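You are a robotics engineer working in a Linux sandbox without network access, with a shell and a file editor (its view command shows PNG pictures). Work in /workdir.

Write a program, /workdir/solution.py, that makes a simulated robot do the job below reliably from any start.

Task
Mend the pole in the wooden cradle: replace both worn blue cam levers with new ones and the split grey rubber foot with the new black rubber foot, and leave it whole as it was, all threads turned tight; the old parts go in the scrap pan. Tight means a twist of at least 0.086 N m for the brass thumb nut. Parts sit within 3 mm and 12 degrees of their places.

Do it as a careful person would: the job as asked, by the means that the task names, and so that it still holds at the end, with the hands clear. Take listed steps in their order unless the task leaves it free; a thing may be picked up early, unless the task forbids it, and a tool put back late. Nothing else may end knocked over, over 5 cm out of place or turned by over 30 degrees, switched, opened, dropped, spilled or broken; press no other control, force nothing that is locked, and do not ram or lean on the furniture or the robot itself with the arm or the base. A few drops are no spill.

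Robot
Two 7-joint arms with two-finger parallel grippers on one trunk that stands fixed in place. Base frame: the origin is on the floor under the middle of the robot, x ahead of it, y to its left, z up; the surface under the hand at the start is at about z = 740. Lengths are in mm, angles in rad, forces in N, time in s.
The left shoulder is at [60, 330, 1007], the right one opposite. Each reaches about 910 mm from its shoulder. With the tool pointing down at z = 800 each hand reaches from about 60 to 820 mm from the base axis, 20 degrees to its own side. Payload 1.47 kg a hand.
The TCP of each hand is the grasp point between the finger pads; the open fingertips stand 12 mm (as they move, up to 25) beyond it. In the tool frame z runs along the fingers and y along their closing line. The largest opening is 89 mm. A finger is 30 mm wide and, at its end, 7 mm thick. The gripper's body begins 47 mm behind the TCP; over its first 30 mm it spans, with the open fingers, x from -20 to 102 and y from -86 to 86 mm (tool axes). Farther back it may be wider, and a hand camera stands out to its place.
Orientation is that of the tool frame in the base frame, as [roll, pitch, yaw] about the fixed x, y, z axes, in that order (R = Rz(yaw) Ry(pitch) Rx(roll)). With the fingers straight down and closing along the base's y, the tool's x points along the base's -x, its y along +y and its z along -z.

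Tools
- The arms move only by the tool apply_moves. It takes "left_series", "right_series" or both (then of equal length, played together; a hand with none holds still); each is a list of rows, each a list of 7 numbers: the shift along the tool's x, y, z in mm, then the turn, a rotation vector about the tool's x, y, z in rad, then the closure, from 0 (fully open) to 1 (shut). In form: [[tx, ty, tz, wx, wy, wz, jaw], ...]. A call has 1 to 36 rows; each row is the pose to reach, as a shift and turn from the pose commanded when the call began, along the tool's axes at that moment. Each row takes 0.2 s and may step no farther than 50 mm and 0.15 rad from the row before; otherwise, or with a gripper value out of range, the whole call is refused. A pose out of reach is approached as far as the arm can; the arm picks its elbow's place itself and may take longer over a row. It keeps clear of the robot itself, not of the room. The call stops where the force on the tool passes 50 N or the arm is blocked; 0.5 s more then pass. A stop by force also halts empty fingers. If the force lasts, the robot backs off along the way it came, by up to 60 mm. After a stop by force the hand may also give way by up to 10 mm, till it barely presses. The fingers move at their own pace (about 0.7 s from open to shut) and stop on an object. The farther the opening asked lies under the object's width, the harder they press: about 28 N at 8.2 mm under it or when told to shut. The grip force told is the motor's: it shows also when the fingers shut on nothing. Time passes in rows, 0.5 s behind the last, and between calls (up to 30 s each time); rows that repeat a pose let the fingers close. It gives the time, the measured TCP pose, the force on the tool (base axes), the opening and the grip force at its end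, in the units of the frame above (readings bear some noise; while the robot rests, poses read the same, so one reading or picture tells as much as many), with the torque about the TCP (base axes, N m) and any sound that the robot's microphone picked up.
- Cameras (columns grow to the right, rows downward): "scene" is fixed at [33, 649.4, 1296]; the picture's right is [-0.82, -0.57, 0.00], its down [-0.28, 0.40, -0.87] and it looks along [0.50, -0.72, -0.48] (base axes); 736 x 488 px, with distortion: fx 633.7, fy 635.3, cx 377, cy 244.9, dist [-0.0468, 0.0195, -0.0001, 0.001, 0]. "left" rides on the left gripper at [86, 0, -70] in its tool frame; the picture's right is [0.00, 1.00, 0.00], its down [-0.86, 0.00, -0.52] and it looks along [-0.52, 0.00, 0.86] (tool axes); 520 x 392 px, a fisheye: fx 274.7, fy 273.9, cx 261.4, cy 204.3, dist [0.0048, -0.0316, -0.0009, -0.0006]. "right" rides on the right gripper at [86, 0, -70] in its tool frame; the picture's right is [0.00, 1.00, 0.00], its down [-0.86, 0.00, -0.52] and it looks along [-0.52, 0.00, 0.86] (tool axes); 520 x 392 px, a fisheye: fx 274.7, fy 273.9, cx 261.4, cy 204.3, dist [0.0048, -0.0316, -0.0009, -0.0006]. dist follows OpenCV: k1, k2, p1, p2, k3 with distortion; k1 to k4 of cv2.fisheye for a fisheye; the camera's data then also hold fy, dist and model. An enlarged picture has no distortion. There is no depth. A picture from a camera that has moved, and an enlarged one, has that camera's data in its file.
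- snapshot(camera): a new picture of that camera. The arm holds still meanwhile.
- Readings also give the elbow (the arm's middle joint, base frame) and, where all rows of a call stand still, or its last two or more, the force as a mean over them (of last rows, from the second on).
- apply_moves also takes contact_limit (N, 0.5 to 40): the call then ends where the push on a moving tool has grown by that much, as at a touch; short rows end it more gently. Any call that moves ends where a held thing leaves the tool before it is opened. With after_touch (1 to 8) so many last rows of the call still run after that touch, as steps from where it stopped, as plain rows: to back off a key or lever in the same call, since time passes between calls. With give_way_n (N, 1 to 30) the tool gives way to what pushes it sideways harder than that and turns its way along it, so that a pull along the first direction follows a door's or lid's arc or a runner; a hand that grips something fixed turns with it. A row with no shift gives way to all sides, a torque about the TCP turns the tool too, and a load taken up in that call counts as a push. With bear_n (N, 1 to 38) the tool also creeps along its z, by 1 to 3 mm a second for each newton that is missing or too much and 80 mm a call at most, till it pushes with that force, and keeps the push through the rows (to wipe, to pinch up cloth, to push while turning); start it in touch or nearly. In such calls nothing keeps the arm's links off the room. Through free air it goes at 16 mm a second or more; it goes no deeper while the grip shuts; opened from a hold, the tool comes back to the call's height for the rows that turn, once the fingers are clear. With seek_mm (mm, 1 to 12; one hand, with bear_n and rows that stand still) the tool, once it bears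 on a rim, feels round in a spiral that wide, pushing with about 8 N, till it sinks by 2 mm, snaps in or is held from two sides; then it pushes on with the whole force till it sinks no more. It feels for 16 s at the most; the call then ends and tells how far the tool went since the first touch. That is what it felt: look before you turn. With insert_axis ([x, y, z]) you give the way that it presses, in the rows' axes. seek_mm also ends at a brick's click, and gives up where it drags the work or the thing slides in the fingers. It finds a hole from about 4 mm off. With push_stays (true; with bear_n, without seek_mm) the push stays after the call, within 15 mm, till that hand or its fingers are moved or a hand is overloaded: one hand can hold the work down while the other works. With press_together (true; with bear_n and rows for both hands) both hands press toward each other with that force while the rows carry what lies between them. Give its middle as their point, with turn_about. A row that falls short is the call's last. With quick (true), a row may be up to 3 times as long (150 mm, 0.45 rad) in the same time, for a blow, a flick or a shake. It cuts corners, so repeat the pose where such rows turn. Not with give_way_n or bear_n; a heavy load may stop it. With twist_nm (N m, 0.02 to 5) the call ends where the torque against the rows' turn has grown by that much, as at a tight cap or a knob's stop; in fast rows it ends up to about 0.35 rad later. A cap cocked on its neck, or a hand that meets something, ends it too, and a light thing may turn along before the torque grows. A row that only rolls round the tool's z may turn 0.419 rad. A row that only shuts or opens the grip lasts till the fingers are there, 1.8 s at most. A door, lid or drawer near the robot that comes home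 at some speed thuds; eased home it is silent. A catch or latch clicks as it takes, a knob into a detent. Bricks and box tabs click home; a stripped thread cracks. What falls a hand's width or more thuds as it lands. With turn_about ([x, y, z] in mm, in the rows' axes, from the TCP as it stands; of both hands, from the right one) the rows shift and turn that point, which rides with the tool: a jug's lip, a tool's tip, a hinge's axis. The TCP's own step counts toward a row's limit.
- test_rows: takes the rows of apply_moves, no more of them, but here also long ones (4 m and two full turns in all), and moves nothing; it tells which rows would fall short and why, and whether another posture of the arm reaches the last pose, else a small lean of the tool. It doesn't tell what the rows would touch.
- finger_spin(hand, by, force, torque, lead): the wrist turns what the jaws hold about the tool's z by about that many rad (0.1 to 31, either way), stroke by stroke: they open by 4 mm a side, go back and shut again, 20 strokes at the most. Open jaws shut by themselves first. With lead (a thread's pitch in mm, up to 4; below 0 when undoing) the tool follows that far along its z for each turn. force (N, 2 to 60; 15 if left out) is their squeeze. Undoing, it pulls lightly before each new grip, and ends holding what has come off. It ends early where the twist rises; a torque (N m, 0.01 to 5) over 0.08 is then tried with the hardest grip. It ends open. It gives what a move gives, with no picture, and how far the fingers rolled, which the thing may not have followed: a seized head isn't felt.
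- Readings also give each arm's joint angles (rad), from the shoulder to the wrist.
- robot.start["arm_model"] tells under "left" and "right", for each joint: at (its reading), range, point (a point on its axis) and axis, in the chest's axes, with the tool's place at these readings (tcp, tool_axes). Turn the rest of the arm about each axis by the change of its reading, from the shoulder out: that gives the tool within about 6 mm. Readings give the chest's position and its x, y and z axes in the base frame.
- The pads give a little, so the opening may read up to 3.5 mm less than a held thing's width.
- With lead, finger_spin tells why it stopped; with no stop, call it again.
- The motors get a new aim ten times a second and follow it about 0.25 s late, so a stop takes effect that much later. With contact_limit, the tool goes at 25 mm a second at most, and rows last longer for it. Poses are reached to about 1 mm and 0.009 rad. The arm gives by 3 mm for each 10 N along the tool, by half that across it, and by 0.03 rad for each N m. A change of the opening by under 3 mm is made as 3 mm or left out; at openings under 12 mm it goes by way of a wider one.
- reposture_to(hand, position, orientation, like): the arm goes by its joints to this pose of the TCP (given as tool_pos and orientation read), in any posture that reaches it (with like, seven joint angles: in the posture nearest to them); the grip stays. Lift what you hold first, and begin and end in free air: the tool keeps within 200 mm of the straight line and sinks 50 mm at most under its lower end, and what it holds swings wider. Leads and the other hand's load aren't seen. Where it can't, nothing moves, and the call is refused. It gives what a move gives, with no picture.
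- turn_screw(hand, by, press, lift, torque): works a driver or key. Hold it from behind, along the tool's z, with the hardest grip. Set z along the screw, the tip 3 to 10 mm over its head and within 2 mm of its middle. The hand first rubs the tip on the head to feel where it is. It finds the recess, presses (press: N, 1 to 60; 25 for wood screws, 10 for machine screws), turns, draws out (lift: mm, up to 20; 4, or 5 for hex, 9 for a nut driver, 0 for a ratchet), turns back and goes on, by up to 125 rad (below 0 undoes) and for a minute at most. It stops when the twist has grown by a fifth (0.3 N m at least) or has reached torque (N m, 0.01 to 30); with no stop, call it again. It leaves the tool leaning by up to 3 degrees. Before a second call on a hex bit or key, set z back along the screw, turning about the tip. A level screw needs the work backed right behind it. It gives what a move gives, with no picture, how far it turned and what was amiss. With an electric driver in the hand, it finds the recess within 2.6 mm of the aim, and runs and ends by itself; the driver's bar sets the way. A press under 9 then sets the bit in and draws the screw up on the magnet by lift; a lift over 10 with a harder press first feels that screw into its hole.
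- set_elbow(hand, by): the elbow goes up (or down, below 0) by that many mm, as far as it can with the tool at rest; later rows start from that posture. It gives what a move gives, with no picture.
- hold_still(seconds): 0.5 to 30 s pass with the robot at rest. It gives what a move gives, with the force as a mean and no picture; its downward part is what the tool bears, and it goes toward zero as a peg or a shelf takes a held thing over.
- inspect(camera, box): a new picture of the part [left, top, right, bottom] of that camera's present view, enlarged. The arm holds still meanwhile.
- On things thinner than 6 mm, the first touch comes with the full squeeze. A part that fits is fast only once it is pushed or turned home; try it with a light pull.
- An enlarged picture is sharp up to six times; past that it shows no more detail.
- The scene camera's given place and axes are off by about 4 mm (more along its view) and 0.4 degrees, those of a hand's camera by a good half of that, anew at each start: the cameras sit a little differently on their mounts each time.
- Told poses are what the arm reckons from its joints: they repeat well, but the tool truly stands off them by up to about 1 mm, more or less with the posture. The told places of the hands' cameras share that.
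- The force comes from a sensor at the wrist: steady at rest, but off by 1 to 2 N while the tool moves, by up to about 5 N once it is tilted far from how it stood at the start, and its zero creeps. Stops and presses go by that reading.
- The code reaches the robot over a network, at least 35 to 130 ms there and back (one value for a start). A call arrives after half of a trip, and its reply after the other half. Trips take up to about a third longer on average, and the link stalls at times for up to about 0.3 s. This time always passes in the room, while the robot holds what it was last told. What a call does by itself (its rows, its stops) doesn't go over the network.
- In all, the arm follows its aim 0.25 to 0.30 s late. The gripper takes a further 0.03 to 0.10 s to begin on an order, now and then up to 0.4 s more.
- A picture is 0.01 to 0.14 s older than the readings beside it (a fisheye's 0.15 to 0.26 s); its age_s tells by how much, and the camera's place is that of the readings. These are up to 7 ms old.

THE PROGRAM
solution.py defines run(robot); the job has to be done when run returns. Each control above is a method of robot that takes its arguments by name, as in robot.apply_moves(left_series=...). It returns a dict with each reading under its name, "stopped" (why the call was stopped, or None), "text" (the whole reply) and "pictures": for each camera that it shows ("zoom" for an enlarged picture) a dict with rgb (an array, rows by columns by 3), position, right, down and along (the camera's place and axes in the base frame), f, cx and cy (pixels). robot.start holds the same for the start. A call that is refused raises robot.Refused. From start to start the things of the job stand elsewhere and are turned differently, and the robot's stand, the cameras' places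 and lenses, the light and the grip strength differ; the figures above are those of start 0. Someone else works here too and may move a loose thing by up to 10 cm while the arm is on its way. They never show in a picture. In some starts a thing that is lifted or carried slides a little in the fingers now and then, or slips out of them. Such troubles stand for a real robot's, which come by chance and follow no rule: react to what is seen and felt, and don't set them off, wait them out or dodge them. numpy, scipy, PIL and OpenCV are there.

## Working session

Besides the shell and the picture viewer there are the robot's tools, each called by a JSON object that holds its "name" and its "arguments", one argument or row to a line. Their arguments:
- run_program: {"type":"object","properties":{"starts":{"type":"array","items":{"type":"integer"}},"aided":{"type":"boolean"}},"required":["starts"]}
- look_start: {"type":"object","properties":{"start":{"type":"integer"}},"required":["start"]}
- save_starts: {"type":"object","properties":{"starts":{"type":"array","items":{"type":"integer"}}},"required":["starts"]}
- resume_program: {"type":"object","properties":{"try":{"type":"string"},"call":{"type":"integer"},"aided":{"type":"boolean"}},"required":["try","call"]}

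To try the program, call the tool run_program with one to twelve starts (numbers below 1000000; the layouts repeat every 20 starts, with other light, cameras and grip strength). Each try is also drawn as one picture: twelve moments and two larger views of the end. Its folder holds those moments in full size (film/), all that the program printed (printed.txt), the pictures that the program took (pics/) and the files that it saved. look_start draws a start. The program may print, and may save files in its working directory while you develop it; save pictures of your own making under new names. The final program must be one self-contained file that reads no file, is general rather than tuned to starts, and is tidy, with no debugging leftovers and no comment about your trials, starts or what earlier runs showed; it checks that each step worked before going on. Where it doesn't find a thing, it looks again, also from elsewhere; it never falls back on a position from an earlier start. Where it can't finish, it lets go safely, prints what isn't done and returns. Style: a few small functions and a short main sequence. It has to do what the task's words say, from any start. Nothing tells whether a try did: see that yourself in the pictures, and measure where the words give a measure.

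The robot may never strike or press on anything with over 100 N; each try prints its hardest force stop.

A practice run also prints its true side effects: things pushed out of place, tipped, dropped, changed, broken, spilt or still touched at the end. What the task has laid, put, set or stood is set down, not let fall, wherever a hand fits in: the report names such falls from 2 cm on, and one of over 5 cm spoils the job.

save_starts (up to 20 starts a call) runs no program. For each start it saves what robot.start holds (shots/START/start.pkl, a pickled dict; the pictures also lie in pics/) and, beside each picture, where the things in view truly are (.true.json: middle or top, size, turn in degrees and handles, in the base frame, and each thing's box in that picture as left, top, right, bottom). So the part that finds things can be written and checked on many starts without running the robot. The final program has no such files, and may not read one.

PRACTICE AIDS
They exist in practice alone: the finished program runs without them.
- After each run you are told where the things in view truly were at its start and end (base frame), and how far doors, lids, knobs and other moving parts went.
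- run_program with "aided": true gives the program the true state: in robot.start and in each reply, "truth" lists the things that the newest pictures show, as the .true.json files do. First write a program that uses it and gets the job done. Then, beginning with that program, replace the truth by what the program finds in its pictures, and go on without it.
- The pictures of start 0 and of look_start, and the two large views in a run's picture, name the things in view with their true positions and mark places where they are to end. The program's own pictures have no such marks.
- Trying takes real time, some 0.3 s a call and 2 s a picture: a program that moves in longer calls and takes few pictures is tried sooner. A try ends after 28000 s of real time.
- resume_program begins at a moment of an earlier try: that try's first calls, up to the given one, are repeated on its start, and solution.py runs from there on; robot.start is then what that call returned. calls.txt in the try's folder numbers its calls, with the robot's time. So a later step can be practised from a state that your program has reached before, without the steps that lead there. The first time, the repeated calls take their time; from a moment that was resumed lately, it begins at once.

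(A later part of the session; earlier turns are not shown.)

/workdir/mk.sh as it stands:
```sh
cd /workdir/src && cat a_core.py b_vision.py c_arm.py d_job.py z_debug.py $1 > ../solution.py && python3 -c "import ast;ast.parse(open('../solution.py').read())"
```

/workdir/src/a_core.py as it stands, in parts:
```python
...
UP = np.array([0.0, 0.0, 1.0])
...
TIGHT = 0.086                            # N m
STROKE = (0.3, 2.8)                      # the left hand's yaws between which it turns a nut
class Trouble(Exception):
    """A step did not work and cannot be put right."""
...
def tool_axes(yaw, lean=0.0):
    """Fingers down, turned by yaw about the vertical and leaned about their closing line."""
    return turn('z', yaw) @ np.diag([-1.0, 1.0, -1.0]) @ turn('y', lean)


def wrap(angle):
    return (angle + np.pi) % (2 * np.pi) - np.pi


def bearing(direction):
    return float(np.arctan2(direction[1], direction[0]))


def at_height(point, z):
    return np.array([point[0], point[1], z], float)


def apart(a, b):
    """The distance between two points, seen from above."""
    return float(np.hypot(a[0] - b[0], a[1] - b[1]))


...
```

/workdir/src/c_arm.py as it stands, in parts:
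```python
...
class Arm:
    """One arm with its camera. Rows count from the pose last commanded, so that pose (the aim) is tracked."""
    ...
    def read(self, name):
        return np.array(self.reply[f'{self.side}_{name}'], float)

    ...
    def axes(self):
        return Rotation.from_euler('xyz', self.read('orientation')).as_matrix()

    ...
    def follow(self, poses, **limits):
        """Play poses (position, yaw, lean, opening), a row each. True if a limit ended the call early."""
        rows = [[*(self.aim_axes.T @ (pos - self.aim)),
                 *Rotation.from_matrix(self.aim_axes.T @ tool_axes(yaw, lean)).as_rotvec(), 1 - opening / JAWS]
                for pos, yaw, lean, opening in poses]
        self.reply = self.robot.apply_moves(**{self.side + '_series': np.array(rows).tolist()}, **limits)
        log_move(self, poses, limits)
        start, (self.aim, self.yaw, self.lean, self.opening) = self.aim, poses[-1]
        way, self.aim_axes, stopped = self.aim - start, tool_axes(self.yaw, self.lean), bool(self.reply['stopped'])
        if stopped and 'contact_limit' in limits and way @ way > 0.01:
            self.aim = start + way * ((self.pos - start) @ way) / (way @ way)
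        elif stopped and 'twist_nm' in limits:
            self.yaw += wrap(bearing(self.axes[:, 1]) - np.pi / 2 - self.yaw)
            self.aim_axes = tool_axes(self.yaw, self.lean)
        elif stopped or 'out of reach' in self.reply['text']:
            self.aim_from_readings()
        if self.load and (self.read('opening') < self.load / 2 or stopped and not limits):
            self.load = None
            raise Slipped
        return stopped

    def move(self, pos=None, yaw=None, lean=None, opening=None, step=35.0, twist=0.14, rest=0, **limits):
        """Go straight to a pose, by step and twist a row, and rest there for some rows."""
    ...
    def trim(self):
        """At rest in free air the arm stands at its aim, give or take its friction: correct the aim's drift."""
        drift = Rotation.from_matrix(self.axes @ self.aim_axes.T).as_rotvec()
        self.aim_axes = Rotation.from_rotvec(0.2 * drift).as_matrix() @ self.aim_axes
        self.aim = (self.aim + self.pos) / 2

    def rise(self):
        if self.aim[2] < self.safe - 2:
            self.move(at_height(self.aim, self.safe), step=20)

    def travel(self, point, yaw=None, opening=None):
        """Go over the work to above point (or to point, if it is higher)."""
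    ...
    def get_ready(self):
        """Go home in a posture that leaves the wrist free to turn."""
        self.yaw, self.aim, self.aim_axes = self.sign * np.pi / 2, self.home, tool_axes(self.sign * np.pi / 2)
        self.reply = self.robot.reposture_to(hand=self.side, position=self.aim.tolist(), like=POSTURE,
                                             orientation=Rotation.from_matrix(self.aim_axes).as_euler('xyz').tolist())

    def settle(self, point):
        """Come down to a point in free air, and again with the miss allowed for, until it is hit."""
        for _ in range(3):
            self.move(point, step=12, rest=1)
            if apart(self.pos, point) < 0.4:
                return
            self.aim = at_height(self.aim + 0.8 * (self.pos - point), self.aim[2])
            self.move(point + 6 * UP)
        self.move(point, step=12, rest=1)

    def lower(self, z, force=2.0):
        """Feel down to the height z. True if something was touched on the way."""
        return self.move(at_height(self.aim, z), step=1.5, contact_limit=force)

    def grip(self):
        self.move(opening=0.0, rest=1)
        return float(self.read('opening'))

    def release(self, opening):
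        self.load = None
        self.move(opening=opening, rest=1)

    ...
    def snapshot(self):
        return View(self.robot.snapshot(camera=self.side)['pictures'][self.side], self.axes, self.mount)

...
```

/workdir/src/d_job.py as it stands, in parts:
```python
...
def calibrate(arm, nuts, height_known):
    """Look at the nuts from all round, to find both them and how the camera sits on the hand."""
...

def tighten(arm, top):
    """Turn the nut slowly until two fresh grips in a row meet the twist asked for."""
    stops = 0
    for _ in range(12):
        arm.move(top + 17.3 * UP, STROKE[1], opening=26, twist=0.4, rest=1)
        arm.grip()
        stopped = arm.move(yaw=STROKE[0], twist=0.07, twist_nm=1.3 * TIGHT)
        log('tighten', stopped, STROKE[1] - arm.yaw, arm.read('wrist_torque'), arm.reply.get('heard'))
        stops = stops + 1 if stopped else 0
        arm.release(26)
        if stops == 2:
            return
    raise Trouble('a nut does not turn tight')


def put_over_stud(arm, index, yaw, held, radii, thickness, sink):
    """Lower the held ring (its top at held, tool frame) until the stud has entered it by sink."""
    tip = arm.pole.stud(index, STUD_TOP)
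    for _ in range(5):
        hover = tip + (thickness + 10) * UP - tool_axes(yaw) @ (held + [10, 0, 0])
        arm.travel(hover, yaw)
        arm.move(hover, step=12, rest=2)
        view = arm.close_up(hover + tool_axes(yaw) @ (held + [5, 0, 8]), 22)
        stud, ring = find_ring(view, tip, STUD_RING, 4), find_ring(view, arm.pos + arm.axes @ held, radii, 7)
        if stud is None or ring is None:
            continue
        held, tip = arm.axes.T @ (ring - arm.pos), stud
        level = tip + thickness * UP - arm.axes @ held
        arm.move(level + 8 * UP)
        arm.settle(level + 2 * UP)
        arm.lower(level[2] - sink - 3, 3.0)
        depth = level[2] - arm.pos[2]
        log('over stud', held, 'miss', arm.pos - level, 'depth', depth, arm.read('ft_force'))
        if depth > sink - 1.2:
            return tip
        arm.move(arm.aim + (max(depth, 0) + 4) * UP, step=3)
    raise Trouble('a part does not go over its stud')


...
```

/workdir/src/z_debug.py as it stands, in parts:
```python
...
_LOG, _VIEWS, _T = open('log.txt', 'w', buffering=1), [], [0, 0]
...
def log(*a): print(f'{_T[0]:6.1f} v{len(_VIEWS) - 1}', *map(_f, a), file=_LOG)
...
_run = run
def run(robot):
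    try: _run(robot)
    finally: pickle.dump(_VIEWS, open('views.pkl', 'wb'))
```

View /workdir/runs/014_start0/film.png

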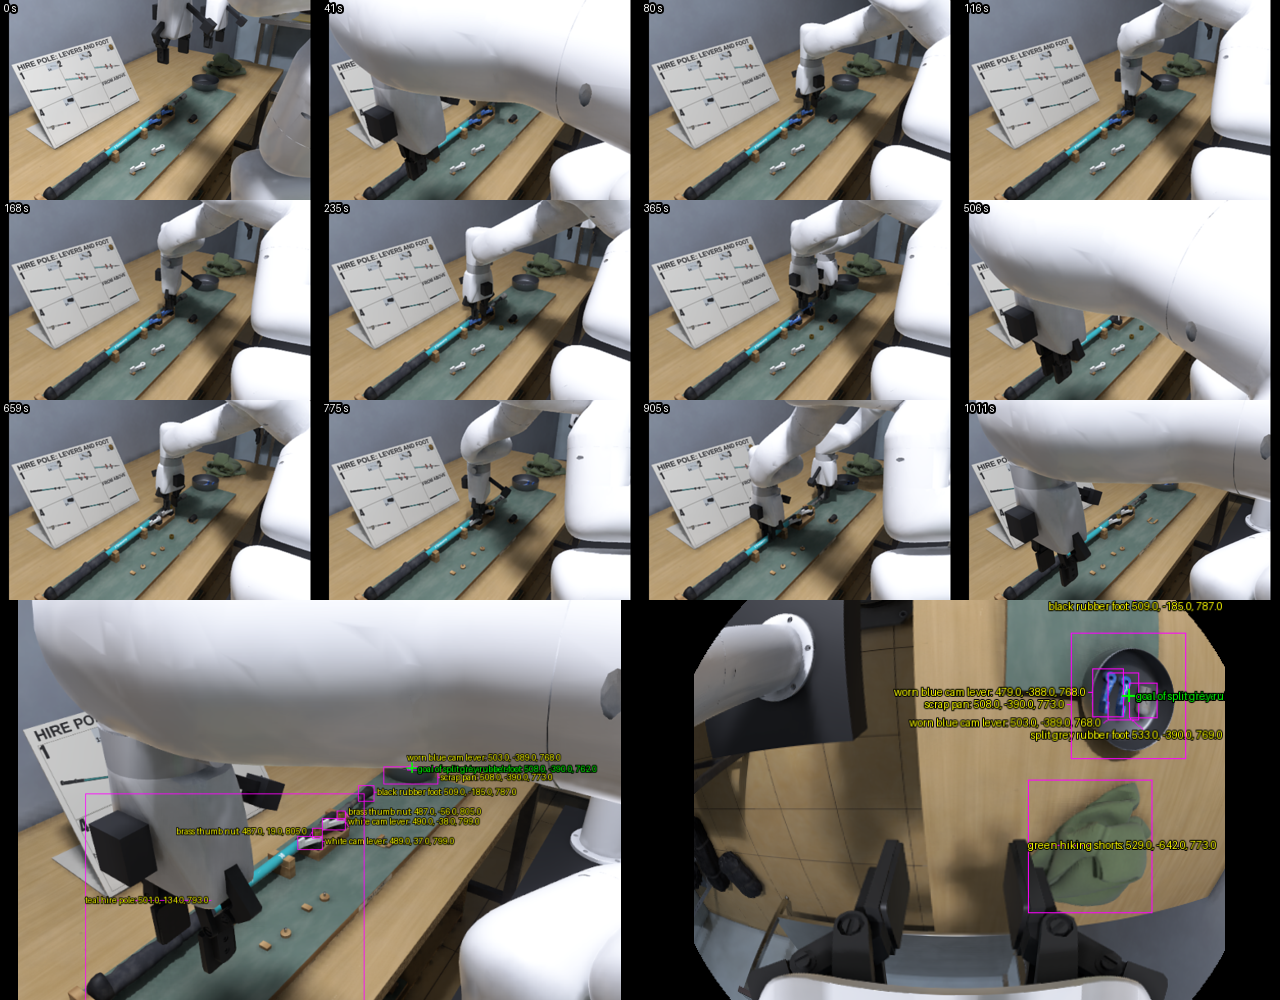

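```bash
cd /workdir; awk '$1>700 && $1<738' runs/014_start0/log.txt | grep -v ' ring ' | cut -c1-200; awk -F'[ ,]+' 'NR>1' runs/014_start0/calls.txt | grep -nE " 70[0-9]\.| 71[0-9]\.| 72[0-9]\.| 73[0-9]\." | cut -c1-120 | head -20; awk '$1>66 && $1<85' runs/014_start0/log.txt | cut -c1-130
```

```text
 701.1   ~l [486.3 -56.6 828.5] e [-0.2 -0.2 0.3] y 0.30 F [-0.9 0.2 0.6] op 25.7 12  
 702.2   ~l [486.4 -56.7 828.4] e [-0.1 -0.3 0.2] y 0.30 F [-1.1 0.3 0.4] op 25.7 3  
 704.7   ~l [486.7 -56.4 828.8] e [0.2 0.0 0.6] y 2.80 F [-1.0 0.3 0.6] op 25.7 9  
 704.7 v47 nut top [486.4 -57.2 810.9] [-0.2 -1.6 0.8]
 705.8   ~l [486.5 -57.8 828.8] e [0.1 -0.6 0.6] y 2.80 F [-0.9 0.1 0.4] op 25.7 2  
 706.9   ~l [487.1 -56.7 828.7] e [0.7 0.5 0.5] y 2.80 F [-0.2 2.6 0.5] op 15.2 2  
 714.7   ~l [486.4 -56.7 828.6] e [0.0 0.5 0.4] y 0.30 F [-2.6 2.4 1.2] op 15.2 36  
 714.7 v47 tighten False 2.50 [-0.0 -0.1 0.0] None
 715.9   ~l [486.4 -57.2 829.1] e [0.0 0.0 0.9] y 0.30 F [-0.9 0.0 0.6] op 25.7 2  
 718.0   ~l [486.1 -57.0 828.6] e [-0.3 0.2 0.4] y 2.80 F [-0.9 0.6 0.7] op 25.7 8  
 719.2   ~l [486.4 -56.2 828.7] e [0.0 1.0 0.5] y 2.80 F [-0.4 2.8 1.4] op 15.2 2  
 727.2   ~l [486.9 -56.3 828.3] e [0.5 0.9 0.1] y 0.30 F [-0.6 1.7 0.7] op 15.2 36 stopped in row 36 (left hand): the torque grew by the amount asked; the commanded pose is  
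 727.2 v47 tighten True 2.49 [-0.0 -0.2 -0.0] None
 728.4   ~l [486.9 -56.3 828.4] e [0.5 0.9 0.2] y 0.31 F [-1.0 0.3 0.5] op 25.7 2  
 730.6   ~l [487.0 -56.2 828.0] e [0.6 1.0 -0.2] y 2.80 F [-0.9 0.3 0.4] op 25.7 8  
 731.8   ~l [487.0 -56.2 828.0] e [0.6 1.0 -0.2] y 2.80 F [-1.0 0.2 0.5] op 15.2 2  
 732.7   ~l [487.2 -56.0 828.0] e [0.8 1.2 -0.2] y 0.30 F [-0.3 0.6 0.7] op 15.2 36 stopped in row 2 (left hand): the torque grew by the amount asked; the commanded pose is n 
 732.7 v47 tighten True 0.03 [-0.1 -0.1 -0.1] None
 733.9   ~l [487.2 -56.0 828.0] e [0.8 1.2 -0.2] y 2.77 F [-0.8 0.4 0.5] op 25.7 2  
 735.0   ~l [487.1 -56.0 828.0] e [0.7 1.2 -0.2] y 2.80 F [-1.0 0.2 0.6] op 25.7 3  
 737.5   ~l [486.7 -56.2 828.5] e [0.3 1.0 0.3] y 0.30 F [-0.8 0.4 0.5] op 25.7 9  
 737.5 v49 nut top [486.8 -56.8 810.3] [0.2 -1.1 0.2]
377:378 701.1 s apply_moves
378:379 702.2 s apply_moves
379:380 702.3 s inspect
380:381 704.7 s apply_moves
381:382 704.8 s inspect
382:383 705.8 s apply_moves
383:384 706.9 s apply_moves
384:385 714.7 s apply_moves
385:386 715.9 s apply_moves
386:387 718.0 s apply_moves
387:388 719.2 s apply_moves
388:389 727.2 s apply_moves
389:390 728.4 s apply_moves
390:391 730.6 s apply_moves
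391:392 731.8 s apply_moves
392:393 732.7 s apply_moves
393:394 733.9 s apply_moves
394:395 735.0 s apply_moves
395:396 735.1 s inspect
396:397 737.5 s apply_moves
  66.6   ~l [486.7 -55.2 864.9] e [0.2 0.3 0.1] y 0.30 F [0.0 -0.3 0.1] op 26.1 9  
  66.6 v12 ring 2.73 score 0.85 share 0.89 off [0.3 0.4 0.0]
  66.6 v12 nut top [486.7 -55.4 810.4] [0.1 0.2 0.3]
  68.0   ~l [486.9 -55.0 838.9] e [0.2 0.4 -0.5] y 0.30 F [-0.3 -0.2 0.3] op 26.1 4  
  68.8   ~l [486.1 -55.4 845.3] e [-0.6 0.0 -0.1] y 0.30 F [0.0 -0.3 -0.1] op 26.1 1  
  69.8   ~l [486.3 -56.0 839.3] e [-0.4 -0.6 -0.1] y 0.30 F [0.0 -0.2 0.3] op 26.1 2  
  70.5   ~l [486.9 -55.0 844.6] e [0.2 0.4 -0.8] y 0.30 F [-0.3 -0.2 0.1] op 26.1 1  
  71.5   ~l [486.9 -54.9 839.7] e [0.2 0.5 0.3] y 0.30 F [0.0 -0.3 0.3] op 26.1 2  
  72.3   ~l [487.1 -55.8 845.4] e [0.4 -0.4 0.0] y 0.30 F [-0.1 -0.1 0.1] op 26.1 1  
  73.2   ~l [487.1 -56.1 839.3] e [0.4 -0.7 -0.1] y 0.30 F [-0.1 -0.3 0.5] op 26.1 2  
  75.4   ~l [486.7 -55.3 827.1] e [-0.0 0.1 -0.6] y 0.30 F [0.0 -0.2 0.4] op 26.1 8  
  76.4   ~l [486.8 -55.5 827.6] e [0.1 -0.1 -0.1] y 0.30 F [0.0 -0.3 0.3] op 26.1 2  
  79.8   ~l [486.7 -55.8 828.1] e [-0.0 -0.4 0.1] y 2.80 F [-0.1 -0.3 0.0] op 25.7 12  
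  81.9   ~l [486.4 -55.8 827.7] e [-0.3 -0.4 -0.3] y 0.30 F [-0.1 -0.1 0.0] op 25.7 8  
```

```bash
cd /workdir/src; cat > t_twist.py <<'EOF'

def run(robot):
    left, right = Arm(robot, 'left'), Arm(robot, 'right')
    left.get_ready(); right.get_ready()
    T = sorted([np.array(t['centre']) for t in robot.start['truth'] if 'nut' in t['name']], key=lambda p: p[1])
    sightings, nuts = calibrate(left, np.array([at_height(p, 811) for p in T]), True)
    arm = left; top = nuts[0]
    def ny():
        t = robot.snapshot(camera='left')['truth']
        return [x['yaw'] for x in t if 'nut' in x['name'] and apart(x['centre'], top) < 10]
    def tz(): return float(arm.read('wrist_torque')[2])
    def fy(): return wrap(bearing(arm.axes[:, 1]) - np.pi / 2)
    arm.travel(top, 1.0, 26); arm.settle(top + 29 * UP); arm.lower(top[2] + 17.0, 3.0)
    arm.move(rest=2); log('zero', tz(), ny(), [k for k in arm.reply if k.startswith('left')])
    arm.grip(); log('grip', tz(), arm.read('grasp_force'), ny())
    for k in range(10):
        arm.move(yaw=arm.yaw + 0.05, rest=1); log('undo', fy(), tz(), ny() if k % 2 else '')
    arm.move(yaw=2.5, rest=1); log('undone', fy(), tz(), ny())
    arm.release(26); arm.move(yaw=2.8, rest=1); arm.grip()
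    stopped = arm.move(yaw=0.3, twist=0.07, twist_nm=0.11); log('twist', stopped, fy(), tz(), ny(), arm.reply['stopped'])
    arm.move(rest=2); log('rest', fy(), tz(), ny())
    arm.release(26); log('open', tz(), ny()); arm.move(yaw=2.8, twist=0.4, rest=1); arm.grip(); log('grip', fy(), tz(), ny())
    stopped = arm.move(yaw=0.3, twist=0.07, twist_nm=0.11); log('twist', stopped, fy(), tz(), ny())
    arm.release(26); arm.move(yaw=2.8, twist=0.4, rest=1); log('open', tz()); arm.grip(); log('grip', fy(), tz(), ny())
    out = []
    for k in range(24):
        arm.move(yaw=arm.yaw - 0.04, rest=1); out.append(f"{tz():.2f}" + (str(ny()) if k % 4 == 3 else '') + str(arm.reply.get('heard', '')))
    log('more', *out)
    arm.release(26); arm.move(yaw=1.0, twist=0.4, rest=1); arm.grip(); out = []
    for k in range(12):
        arm.move(yaw=arm.yaw + 0.04, rest=1); out.append(f"{tz():.2f}" + (str(ny()) if k % 4 == 3 else ''))
    log('undo', *out)
    arm.release(26); arm.rise()
EOF
sh ../mk.sh t_twist.py
```

```text
(no output)
```

{"name": "run_program", "arguments": {
  "starts": [0,1,2,3],
  "aided": true
}}

```text
start 0: the program ran to its end; ended at 102 s after 105 calls; force stops 0; side effects: none; picture: runs/015_start0/film.png
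truly, at the start (base frame, mm): white cam lever middle [410.0, 228.0, 770.0], turned -90.0 degrees; white cam lever middle [410.0, 128.0, 770.0], turned -90.0 degrees; brass thumb nut middle [486.0, 20.0, 805.0], turned -90.0 degrees; brass thumb nut middle [486.0, -55.0, 805.0], turned -90.0 degrees; black rubber foot middle [408.0, -90.0, 767.0], turned -90.0 degrees; worn blue cam lever middle [488.0, 38.0, 799.0], turned -90.0 degrees; worn blue cam lever middle [488.0, -37.0, 799.0], turned -90.0 degrees; split grey rubber foot middle [508.0, -184.0, 787.0], turned 180.0 degrees; scrap pan middle [507.0, -390.0, 773.0], turned 86.0 degrees; teal hire pole middle [500.0, 135.0, 793.0], turned -90.0 degrees; pole service board middle [458.0, 40.0, 769.0], turned -90.0 degrees
truly, at the end (base frame, mm): white cam lever middle [410.0, 228.0, 770.0], turned -90.0 degrees; white cam lever middle [410.0, 128.0, 770.0], turned -90.0 degrees; brass thumb nut middle [487.0, 20.0, 805.0], turned -90.0 degrees; brass thumb nut middle [487.0, -55.0, 805.0], turned -92.0 degrees; black rubber foot middle [408.0, -90.0, 767.0], turned -90.0 degrees; worn blue cam lever middle [489.0, 38.0, 799.0], turned -90.0 degrees; worn blue cam lever middle [489.0, -37.0, 799.0], turned -91.0 degrees; split grey rubber foot middle [509.0, -184.0, 787.0], turned -180.0 degrees; scrap pan middle [507.0, -390.0, 773.0], turned 86.0 degrees; pole service board middle [458.0, 40.0, 769.0], turned -90.0 degrees; teal hire pole middle [500.0, 134.0, 793.0], turned -90.0 degrees; pole leaflet middle [794.0, 89.0, 873.0], turned -93.0 degrees; green hiking shorts middle [529.0, -642.0, 773.0], its own corners (two of the hem, then the upper outer ends) [[482.0, -632.0, 741.0], [487.0, -749.0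, 741.0], [596.0, -764.0, 745.0], [622.0, -615.0, 743.0]], the middle of its top edge [551.0, -719.0, 741.0], 19% lying open

start 1: the program ran to its end; ended at 108 s after 107 calls; force stops 0; side effects: none; picture: runs/015_start1/film.png
truly, at the start (base frame, mm): white cam lever middle [560.0, 428.0, 770.0], turned -90.0 degrees; white cam lever middle [560.0, 328.0, 770.0], turned -90.0 degrees; brass thumb nut middle [636.0, 220.0, 805.0], turned -90.0 degrees; brass thumb nut middle [636.0, 145.0, 805.0], turned -90.0 degrees; black rubber foot middle [558.0, 110.0, 767.0], turned -90.0 degrees; worn blue cam lever middle [638.0, 238.0, 799.0], turned -90.0 degrees; worn blue cam lever middle [638.0, 163.0, 799.0], turned -90.0 degrees; split grey rubber foot middle [658.0, 16.0, 787.0], turned 180.0 degrees; scrap pan middle [611.0, -141.0, 773.0], turned 7.0 degrees; pole service board middle [608.0, 240.0, 769.0], turned -90.0 degrees; teal hire pole middle [650.0, 335.0, 793.0], turned -90.0 degrees
truly, at the end (base frame, mm): white cam lever middle [560.0, 428.0, 770.0], turned -90.0 degrees; white cam lever middle [560.0, 328.0, 770.0], turned -90.0 degrees; brass thumb nut middle [637.0, 220.0, 805.0], turned -90.0 degrees; brass thumb nut middle [637.0, 145.0, 805.0], turned -92.0 degrees; black rubber foot middle [558.0, 110.0, 767.0], turned -90.0 degrees; worn blue cam lever middle [639.0, 238.0, 799.0], turned -90.0 degrees; worn blue cam lever middle [639.0, 163.0, 799.0], turned -91.0 degrees; split grey rubber foot middle [658.0, 16.0, 787.0], turned 180.0 degrees; scrap pan middle [611.0, -141.0, 773.0], turned 7.0 degrees; pole service board middle [608.0, 240.0, 769.0], turned -90.0 degrees; pole leaflet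 middle [834.0, 326.0, 873.0], turned -88.0 degrees; teal hire pole middle [651.0, 335.0, 793.0], turned -90.0 degrees; green hiking shorts middle [679.0, -442.0, 773.0], its own corners (two of the hem, then the upper outer ends) [[631.0, -432.0, 741.0], [637.0, -549.0, 741.0], [746.0, -564.0, 745.0], [772.0, -415.0, 743.0]], the middle of its top edge [701.0, -519.0, 741.0], 19% lying open

start 2: the program ran to its end; ended at 105 s after 103 calls; force stops 0; side effects: none; picture: runs/015_start2/film.png
truly, at the start (base frame, mm): white cam lever middle [510.0, 328.0, 770.0], turned -90.0 degrees; white cam lever middle [510.0, 228.0, 770.0], turned -90.0 degrees; brass thumb nut middle [586.0, 120.0, 805.0], turned -90.0 degrees; brass thumb nut middle [586.0, 45.0, 805.0], turned -90.0 degrees; black rubber foot middle [508.0, 10.0, 767.0], turned -90.0 degrees; worn blue cam lever middle [588.0, 138.0, 799.0], turned -90.0 degrees; worn blue cam lever middle [588.0, 63.0, 799.0], turned -90.0 degrees; split grey rubber foot middle [608.0, -84.0, 787.0], turned 180.0 degrees; scrap pan middle [557.0, -313.0, 771.0], turned -25.0 degrees; teal hire pole middle [600.0, 235.0, 793.0], turned -90.0 degrees; pole service board middle [558.0, 140.0, 769.0], turned -90.0 degrees
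truly, at the end (base frame, mm): white cam lever middle [510.0, 328.0, 770.0], turned -90.0 degrees; white cam lever middle [510.0, 228.0, 770.0], turned -90.0 degrees; brass thumb nut middle [586.0, 121.0, 805.0], turned -90.0 degrees; brass thumb nut middle [586.0, 46.0, 805.0], turned -92.0 degrees; black rubber foot middle [508.0, 10.0, 767.0], turned -90.0 degrees; worn blue cam lever middle [588.0, 139.0, 799.0], turned -90.0 degrees; worn blue cam lever middle [589.0, 64.0, 799.0], turned -91.0 degrees; split grey rubber foot middle [608.0, -83.0, 787.0], turned 180.0 degrees; scrap pan middle [557.0, -313.0, 770.0], turned -25.0 degrees; pole service board middle [558.0, 140.0, 769.0], turned -90.0 degrees; teal hire pole middle [600.0, 236.0, 793.0], turned -90.0 degrees; pole leaflet middle [858.0, 121.0, 873.0], turned -87.0 degrees; green hiking shorts middle [629.0, -542.0, 773.0], its own corners (two of the hem, then the upper outer ends) [[581.0, -532.0, 741.0], [587.0, -649.0, 741.0], [696.0, -664.0, 745.0], [722.0, -515.0, 743.0]], the middle of its top edge [651.0, -619.0, 741.0], 19% lying open

start 3: the program ran to its end; ended at 104 s after 103 calls; force stops 0; side effects: none; picture: runs/015_start3/film.png
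truly, at the start (base frame, mm): white cam lever middle [460.0, 228.0, 770.0], turned -90.0 degrees; white cam lever middle [460.0, 128.0, 770.0], turned -90.0 degrees; brass thumb nut middle [536.0, 20.0, 805.0], turned -90.0 degrees; brass thumb nut middle [536.0, -55.0, 805.0], turned -90.0 degrees; black rubber foot middle [458.0, -90.0, 767.0], turned -90.0 degrees; worn blue cam lever middle [538.0, 38.0, 799.0], turned -90.0 degrees; worn blue cam lever middle [538.0, -37.0, 799.0], turned -90.0 degrees; split grey rubber foot middle [558.0, -184.0, 787.0], turned 180.0 degrees; scrap pan middle [469.0, -354.0, 773.0], turned 8.0 degrees; teal hire pole middle [550.0, 135.0, 793.0], turned -90.0 degrees; pole service board middle [508.0, 40.0, 769.0], turned -90.0 degrees
truly, at the end (base frame, mm): white cam lever middle [460.0, 228.0, 770.0], turned -90.0 degrees; white cam lever middle [460.0, 128.0, 770.0], turned -90.0 degrees; brass thumb nut middle [536.0, 21.0, 805.0], turned -90.0 degrees; brass thumb nut middle [536.0, -54.0, 805.0], turned -92.0 degrees; black rubber foot middle [458.0, -90.0, 767.0], turned -90.0 degrees; worn blue cam lever middle [538.0, 39.0, 799.0], turned -90.0 degrees; worn blue cam lever middle [539.0, -36.0, 799.0], turned -91.0 degrees; split grey rubber foot middle [558.0, -183.0, 787.0], turned 180.0 degrees; scrap pan middle [469.0, -354.0, 773.0], turned 8.0 degrees; pole service board middle [508.0, 40.0, 769.0], turned -90.0 degrees; teal hire pole middle [550.0, 136.0, 793.0], turned -90.0 degrees; pole leaflet middle [878.0, 101.0, 873.0], turned -72.0 degrees; green hiking shorts middle [579.0, -642.0, 773.0], its own corners (two of the hem, then the upper outer ends) [[532.0, -632.0, 741.0], [537.0, -749.0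, 741.0], [646.0, -764.0, 745.0], [672.0, -615.0, 743.0]], the middle of its top edge [601.0, -719.0, 741.0], 19% lying open
```

```bash
cd /workdir; for s in 0 1 2 3; do echo == $s; grep -v '~' runs/015_start$s/log.txt | grep -vE ' ring | mount ' | cut -c11- | sed 's/left_//g' | tr '\n' '|' | cut -c1-1500; echo; done
```

```text
== 0
zero -0.01 [-90.0] ['tool_pos', 'orientation', 'ft_force', 'mean force', 'wrist_torque', 'opening', 'grasp_force', 'joint angles', 'elbow', "left joints allow a turn about the tool's z of"]|grip -0.01 [27.6] [-90.0]|undo 1.04 -0.16 |undo 1.09 -0.14 [-84.0]|undo 1.14 -0.11 |undo 1.20 -0.09 [-79.0]|undo 1.25 -0.06 |undo 1.30 -0.05 [-73.0]|undo 1.35 -0.01 |undo 1.39 -0.03 [-67.0]|undo 1.45 0.00 |undo 1.50 -0.02 [-61.0]|undone 2.50 0.01 [-4.0]|twist True 1.50 -0.08 [-78.0] stopped in row 20 (left hand): the torque grew by the amount asked; the commanded pose is now the measured one|rest 1.50 -0.02 [-78.0]|open 0.00 [-78.0]|grip 2.81 0.01 [-78.0]|twist True 2.75 -0.06 [-84.0]|open 0.00|grip 2.80 0.00 [-84.0]|more 0.14 0.16 0.15 0.14[-90.0] 0.09 0.12 0.11 0.12[-91.0] 0.08 0.08 0.01 0.05[-91.0] 0.02 0.06 0.10 0.11[-91.0] 0.14 0.15 0.18 0.17[-93.0] 0.14 0.13 0.14 0.13[-94.0]|undo -0.15 -0.14 -0.14 -0.14[-93.0] -0.10 -0.09 -0.08 -0.06[-92.0] -0.07 -0.05 -0.02 -0.05[-92.0]|

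== 1
zero 0.00 [-90.0] ['tool_pos', 'orientation', 'ft_force', 'mean force', 'wrist_torque', 'opening', 'grasp_force', 'joint angles', 'elbow', "left joints allow a turn about the tool's z of"]|grip 0.00 [27.9] [-90.0]|undo 1.05 -0.14 |undo 1.09 -0.15 [-85.0]|undo 1.15 -0.12 |undo 1.19 -0.07 [-79.0]|undo 1.25 -0.04 |undo 1.30 -0.05 [-73.0]|undo 1.35 -0.01 |undo 1.40 -0.02 [-67.0]|undo 1.45 -0.02 |undo 1.50 -0.01 [-61.0]|undone 2.50 0.01 [-4.0]|twist True 1.47 -0.11 [-81.0] stopped in row 20 (left hand): the torque grew by the amount asked; the commanded pose is now the measured one|rest 1.47 -0.05 [-80.0]|open -0.01 [-80.0]|grip 2.81 0.00 [-80.0]|twist True 2.80 -0.06 [-84.0]|open -0.01|grip 2.80 0.00 [-84.0]|more 0.13 0.15 0.12 0.13[-90.0] 0.16 0.12 0.13 0.06[-91.0] 0.09 0.08 0.06 0.04[-91.0] 0.03 0.04 0.06 0.14[-91.0] 0.18 0.17 0.10 0.16[-93.0] 0.16 0.13 0.13 0.14[-94.0]|undo -0.18 -0.14 -0.15 -0.12[-93.0] -0.12 -0.10 -0.11 -0.08[-92.0] -0.07 -0.05 -0.04 -0.06[-92.0]|

== 2
zero 0.00 [-90.0] ['tool_pos', 'orientation', 'ft_force', 'mean force', 'wrist_torque', 'opening', 'grasp_force', 'joint angles', 'elbow', "left joints allow a turn about the tool's z of"]|grip -0.01 [28.2] [-90.0]|undo 1.05 -0.14 |undo 1.09 -0.10 [-85.0]|undo 1.15 -0.09 |undo 1.20 -0.09 [-79.0]|undo 1.25 -0.07 |undo 1.30 -0.04 [-73.0]|undo 1.35 -0.04 |undo 1.40 0.00 [-67.0]|undo 1.45 -0.01 |undo 1.50 -0.01 [-62.0]|undone 2.50 0.01 [-4.0]|twist True 1.46 -0.08 [-80.0] stopped in row 20 (left hand): the torque grew by the amount asked; the commanded pose is now the measured one|rest 1.46 -0.03 [-80.0]|open 0.00 [-80.0]|grip 2.81 0.01 [-80.0]|twist True 2.78 -0.04 [-85.0]|open 0.00|grip 2.80 0.01 [-85.0]|more 0.11 0.17 0.17 0.16[-90.0] 0.12 0.14 0.12 0.08[-91.0] 0.07 0.06 0.08 0.06[-91.0] 0.05 0.06 0.08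 0.12[-92.0] 0.18 0.20 0.16 0.14[-93.0] 0.14 0.14 0.15 0.14[-94.0]|undo -0.19 -0.15 -0.13 -0.13[-93.0] -0.12 -0.10 -0.08 -0.07[-92.0] -0.06 -0.04 -0.03 -0.03[-92.0]|

== 3
zero 0.00 [-90.0] ['tool_pos', 'orientation', 'ft_force', 'mean force', 'wrist_torque', 'opening', 'grasp_force', 'joint angles', 'elbow', "left joints allow a turn about the tool's z of"]|grip 0.00 [27.9] [-90.0]|undo 1.05 -0.11 |undo 1.09 -0.13 [-84.0]|undo 1.15 -0.07 |undo 1.20 -0.07 [-79.0]|undo 1.24 -0.05 |undo 1.30 -0.03 [-73.0]|undo 1.35 -0.03 |undo 1.39 0.00 [-67.0]|undo 1.45 -0.01 |undo 1.50 0.02 [-61.0]|undone 2.50 0.01 [-4.0]|twist True 1.44 -0.11 [-81.0] stopped in row 21 (left hand): the torque grew by the amount asked; the commanded pose is now the measured one|rest 1.44 -0.03 [-81.0]|open 0.00 [-81.0]|grip 2.81 0.00 [-81.0]|twist True 2.78 -0.05 [-85.0]|open 0.00|grip 2.80 0.02 [-85.0]|more 0.15 0.18 0.16 0.18[-91.0] 0.14 0.12 0.11 0.11[-91.0] 0.11 0.09 0.08 0.07[-92.0] 0.03 0.04 0.08 0.14[-92.0] 0.15 0.16 0.19 0.16[-93.0] 0.14 0.13 0.15 0.13[-94.0]|undo -0.16 -0.14 -0.10 -0.11[-93.0] -0.11 -0.10 -0.08 -0.06[-92.0] -0.04 -0.04 -0.02 -0.04[-92.0]|
```

```bash
cd /workdir; grep -o "stopped in.*" runs/014_start0/log.txt | cut -c18- | sed 's/^[0-9]* //' | sort | uniq -c | sort -rn | head -5; cd src; python3 - <<'EOF'
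import re
s=open('c_arm.py').read()
s=s.replace("""        elif stopped and 'twist_nm' in limits:
            self.yaw += wrap(bearing(self.axes[:, 1]) - np.pi / 2 - self.yaw)
            self.aim_axes = tool_axes(self.yaw, self.lean)
""","")
s=s.replace("0.2 * drift","0.1 * drift").replace("self.aim = (self.aim + self.pos) / 2","self.aim = self.aim + 0.25 * (self.pos - self.aim)")
a=s.index("    def settle"); b=s.index("    def lower")
s=s[:a]+'''    def settle(self, point):
        """Come down to a point in free air."""
        self.move(point, step=12, rest=1)
        self.trim()

'''+s[b:]
open('c_arm.py','w').write(s)
s=open('d_job.py').read()
a=s.index("def tighten"); b=s.index("def put_over_stud")
s=s[:a]+'''def tighten(arm, top):
    """Turn the nut down to its seat, then on in small steps till the twist, read at rest, is well over TIGHT."""
    for _ in range(12):
        arm.move(top + 17.3 * UP, STROKE[1], opening=26, twist=0.4, rest=1)
        zero, twists = arm.read('wrist_torque')[2], [0.0]
        arm.grip()
        seated = arm.move(yaw=STROKE[0] + 0.2, twist=0.1, twist_nm=TIGHT)
        while seated and len(twists) < 12 and min(twists[-2:]) < 1.5 * TIGHT:
            arm.move(yaw=arm.yaw - 0.04, rest=1)
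            twists.append(arm.read('wrist_torque')[2] - zero)
        log('tighten', seated, STROKE[1] - arm.yaw, np.array(twists) * 10)
        arm.release(26)
        if min(twists[-2:]) >= 1.5 * TIGHT:
            return
    raise Trouble('a nut does not turn tight')


'''+s[b:]
s=s.replace("""        arm.move(level + 8 * UP)
        arm.settle(level + 2 * UP)
""","""        arm.settle(level + 8 * UP)
        arm.move(level + 2 * UP)
""")
open('d_job.py','w').write(s)
s=open('z_debug.py').read()
s=s.replace("""    try: _run(robot)
    finally""","""    try: _run(robot)
    except (Trouble, Slipped) as e:
        import traceback
        where = [f.name for f in traceback.extract_tb(e.__traceback__)][2:]
        log('FAILED', repr(e), where); print('FAILED', repr(e), where, _T[0])
        robot.hold_still(seconds=2)
        for c in ('left', 'right', 'scene'): robot.snapshot(camera=c)
    finally""").replace("[:90]","[:260]")
open('z_debug.py','w').write(s)
EOF
sh ../mk.sh
```

```text
      7 (left hand): the force on the tool changed by as much as was asked; the c 
      4 (left hand): the force on the tool changed by as much as was asked; the  
      3 (right hand): the force on the tool changed by as much as was asked; the 
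      2 (left hand): the torque grew by the amount asked; the commanded pose is n 
      2 (left hand): the torque grew by the amount asked; the commanded pose is  
```

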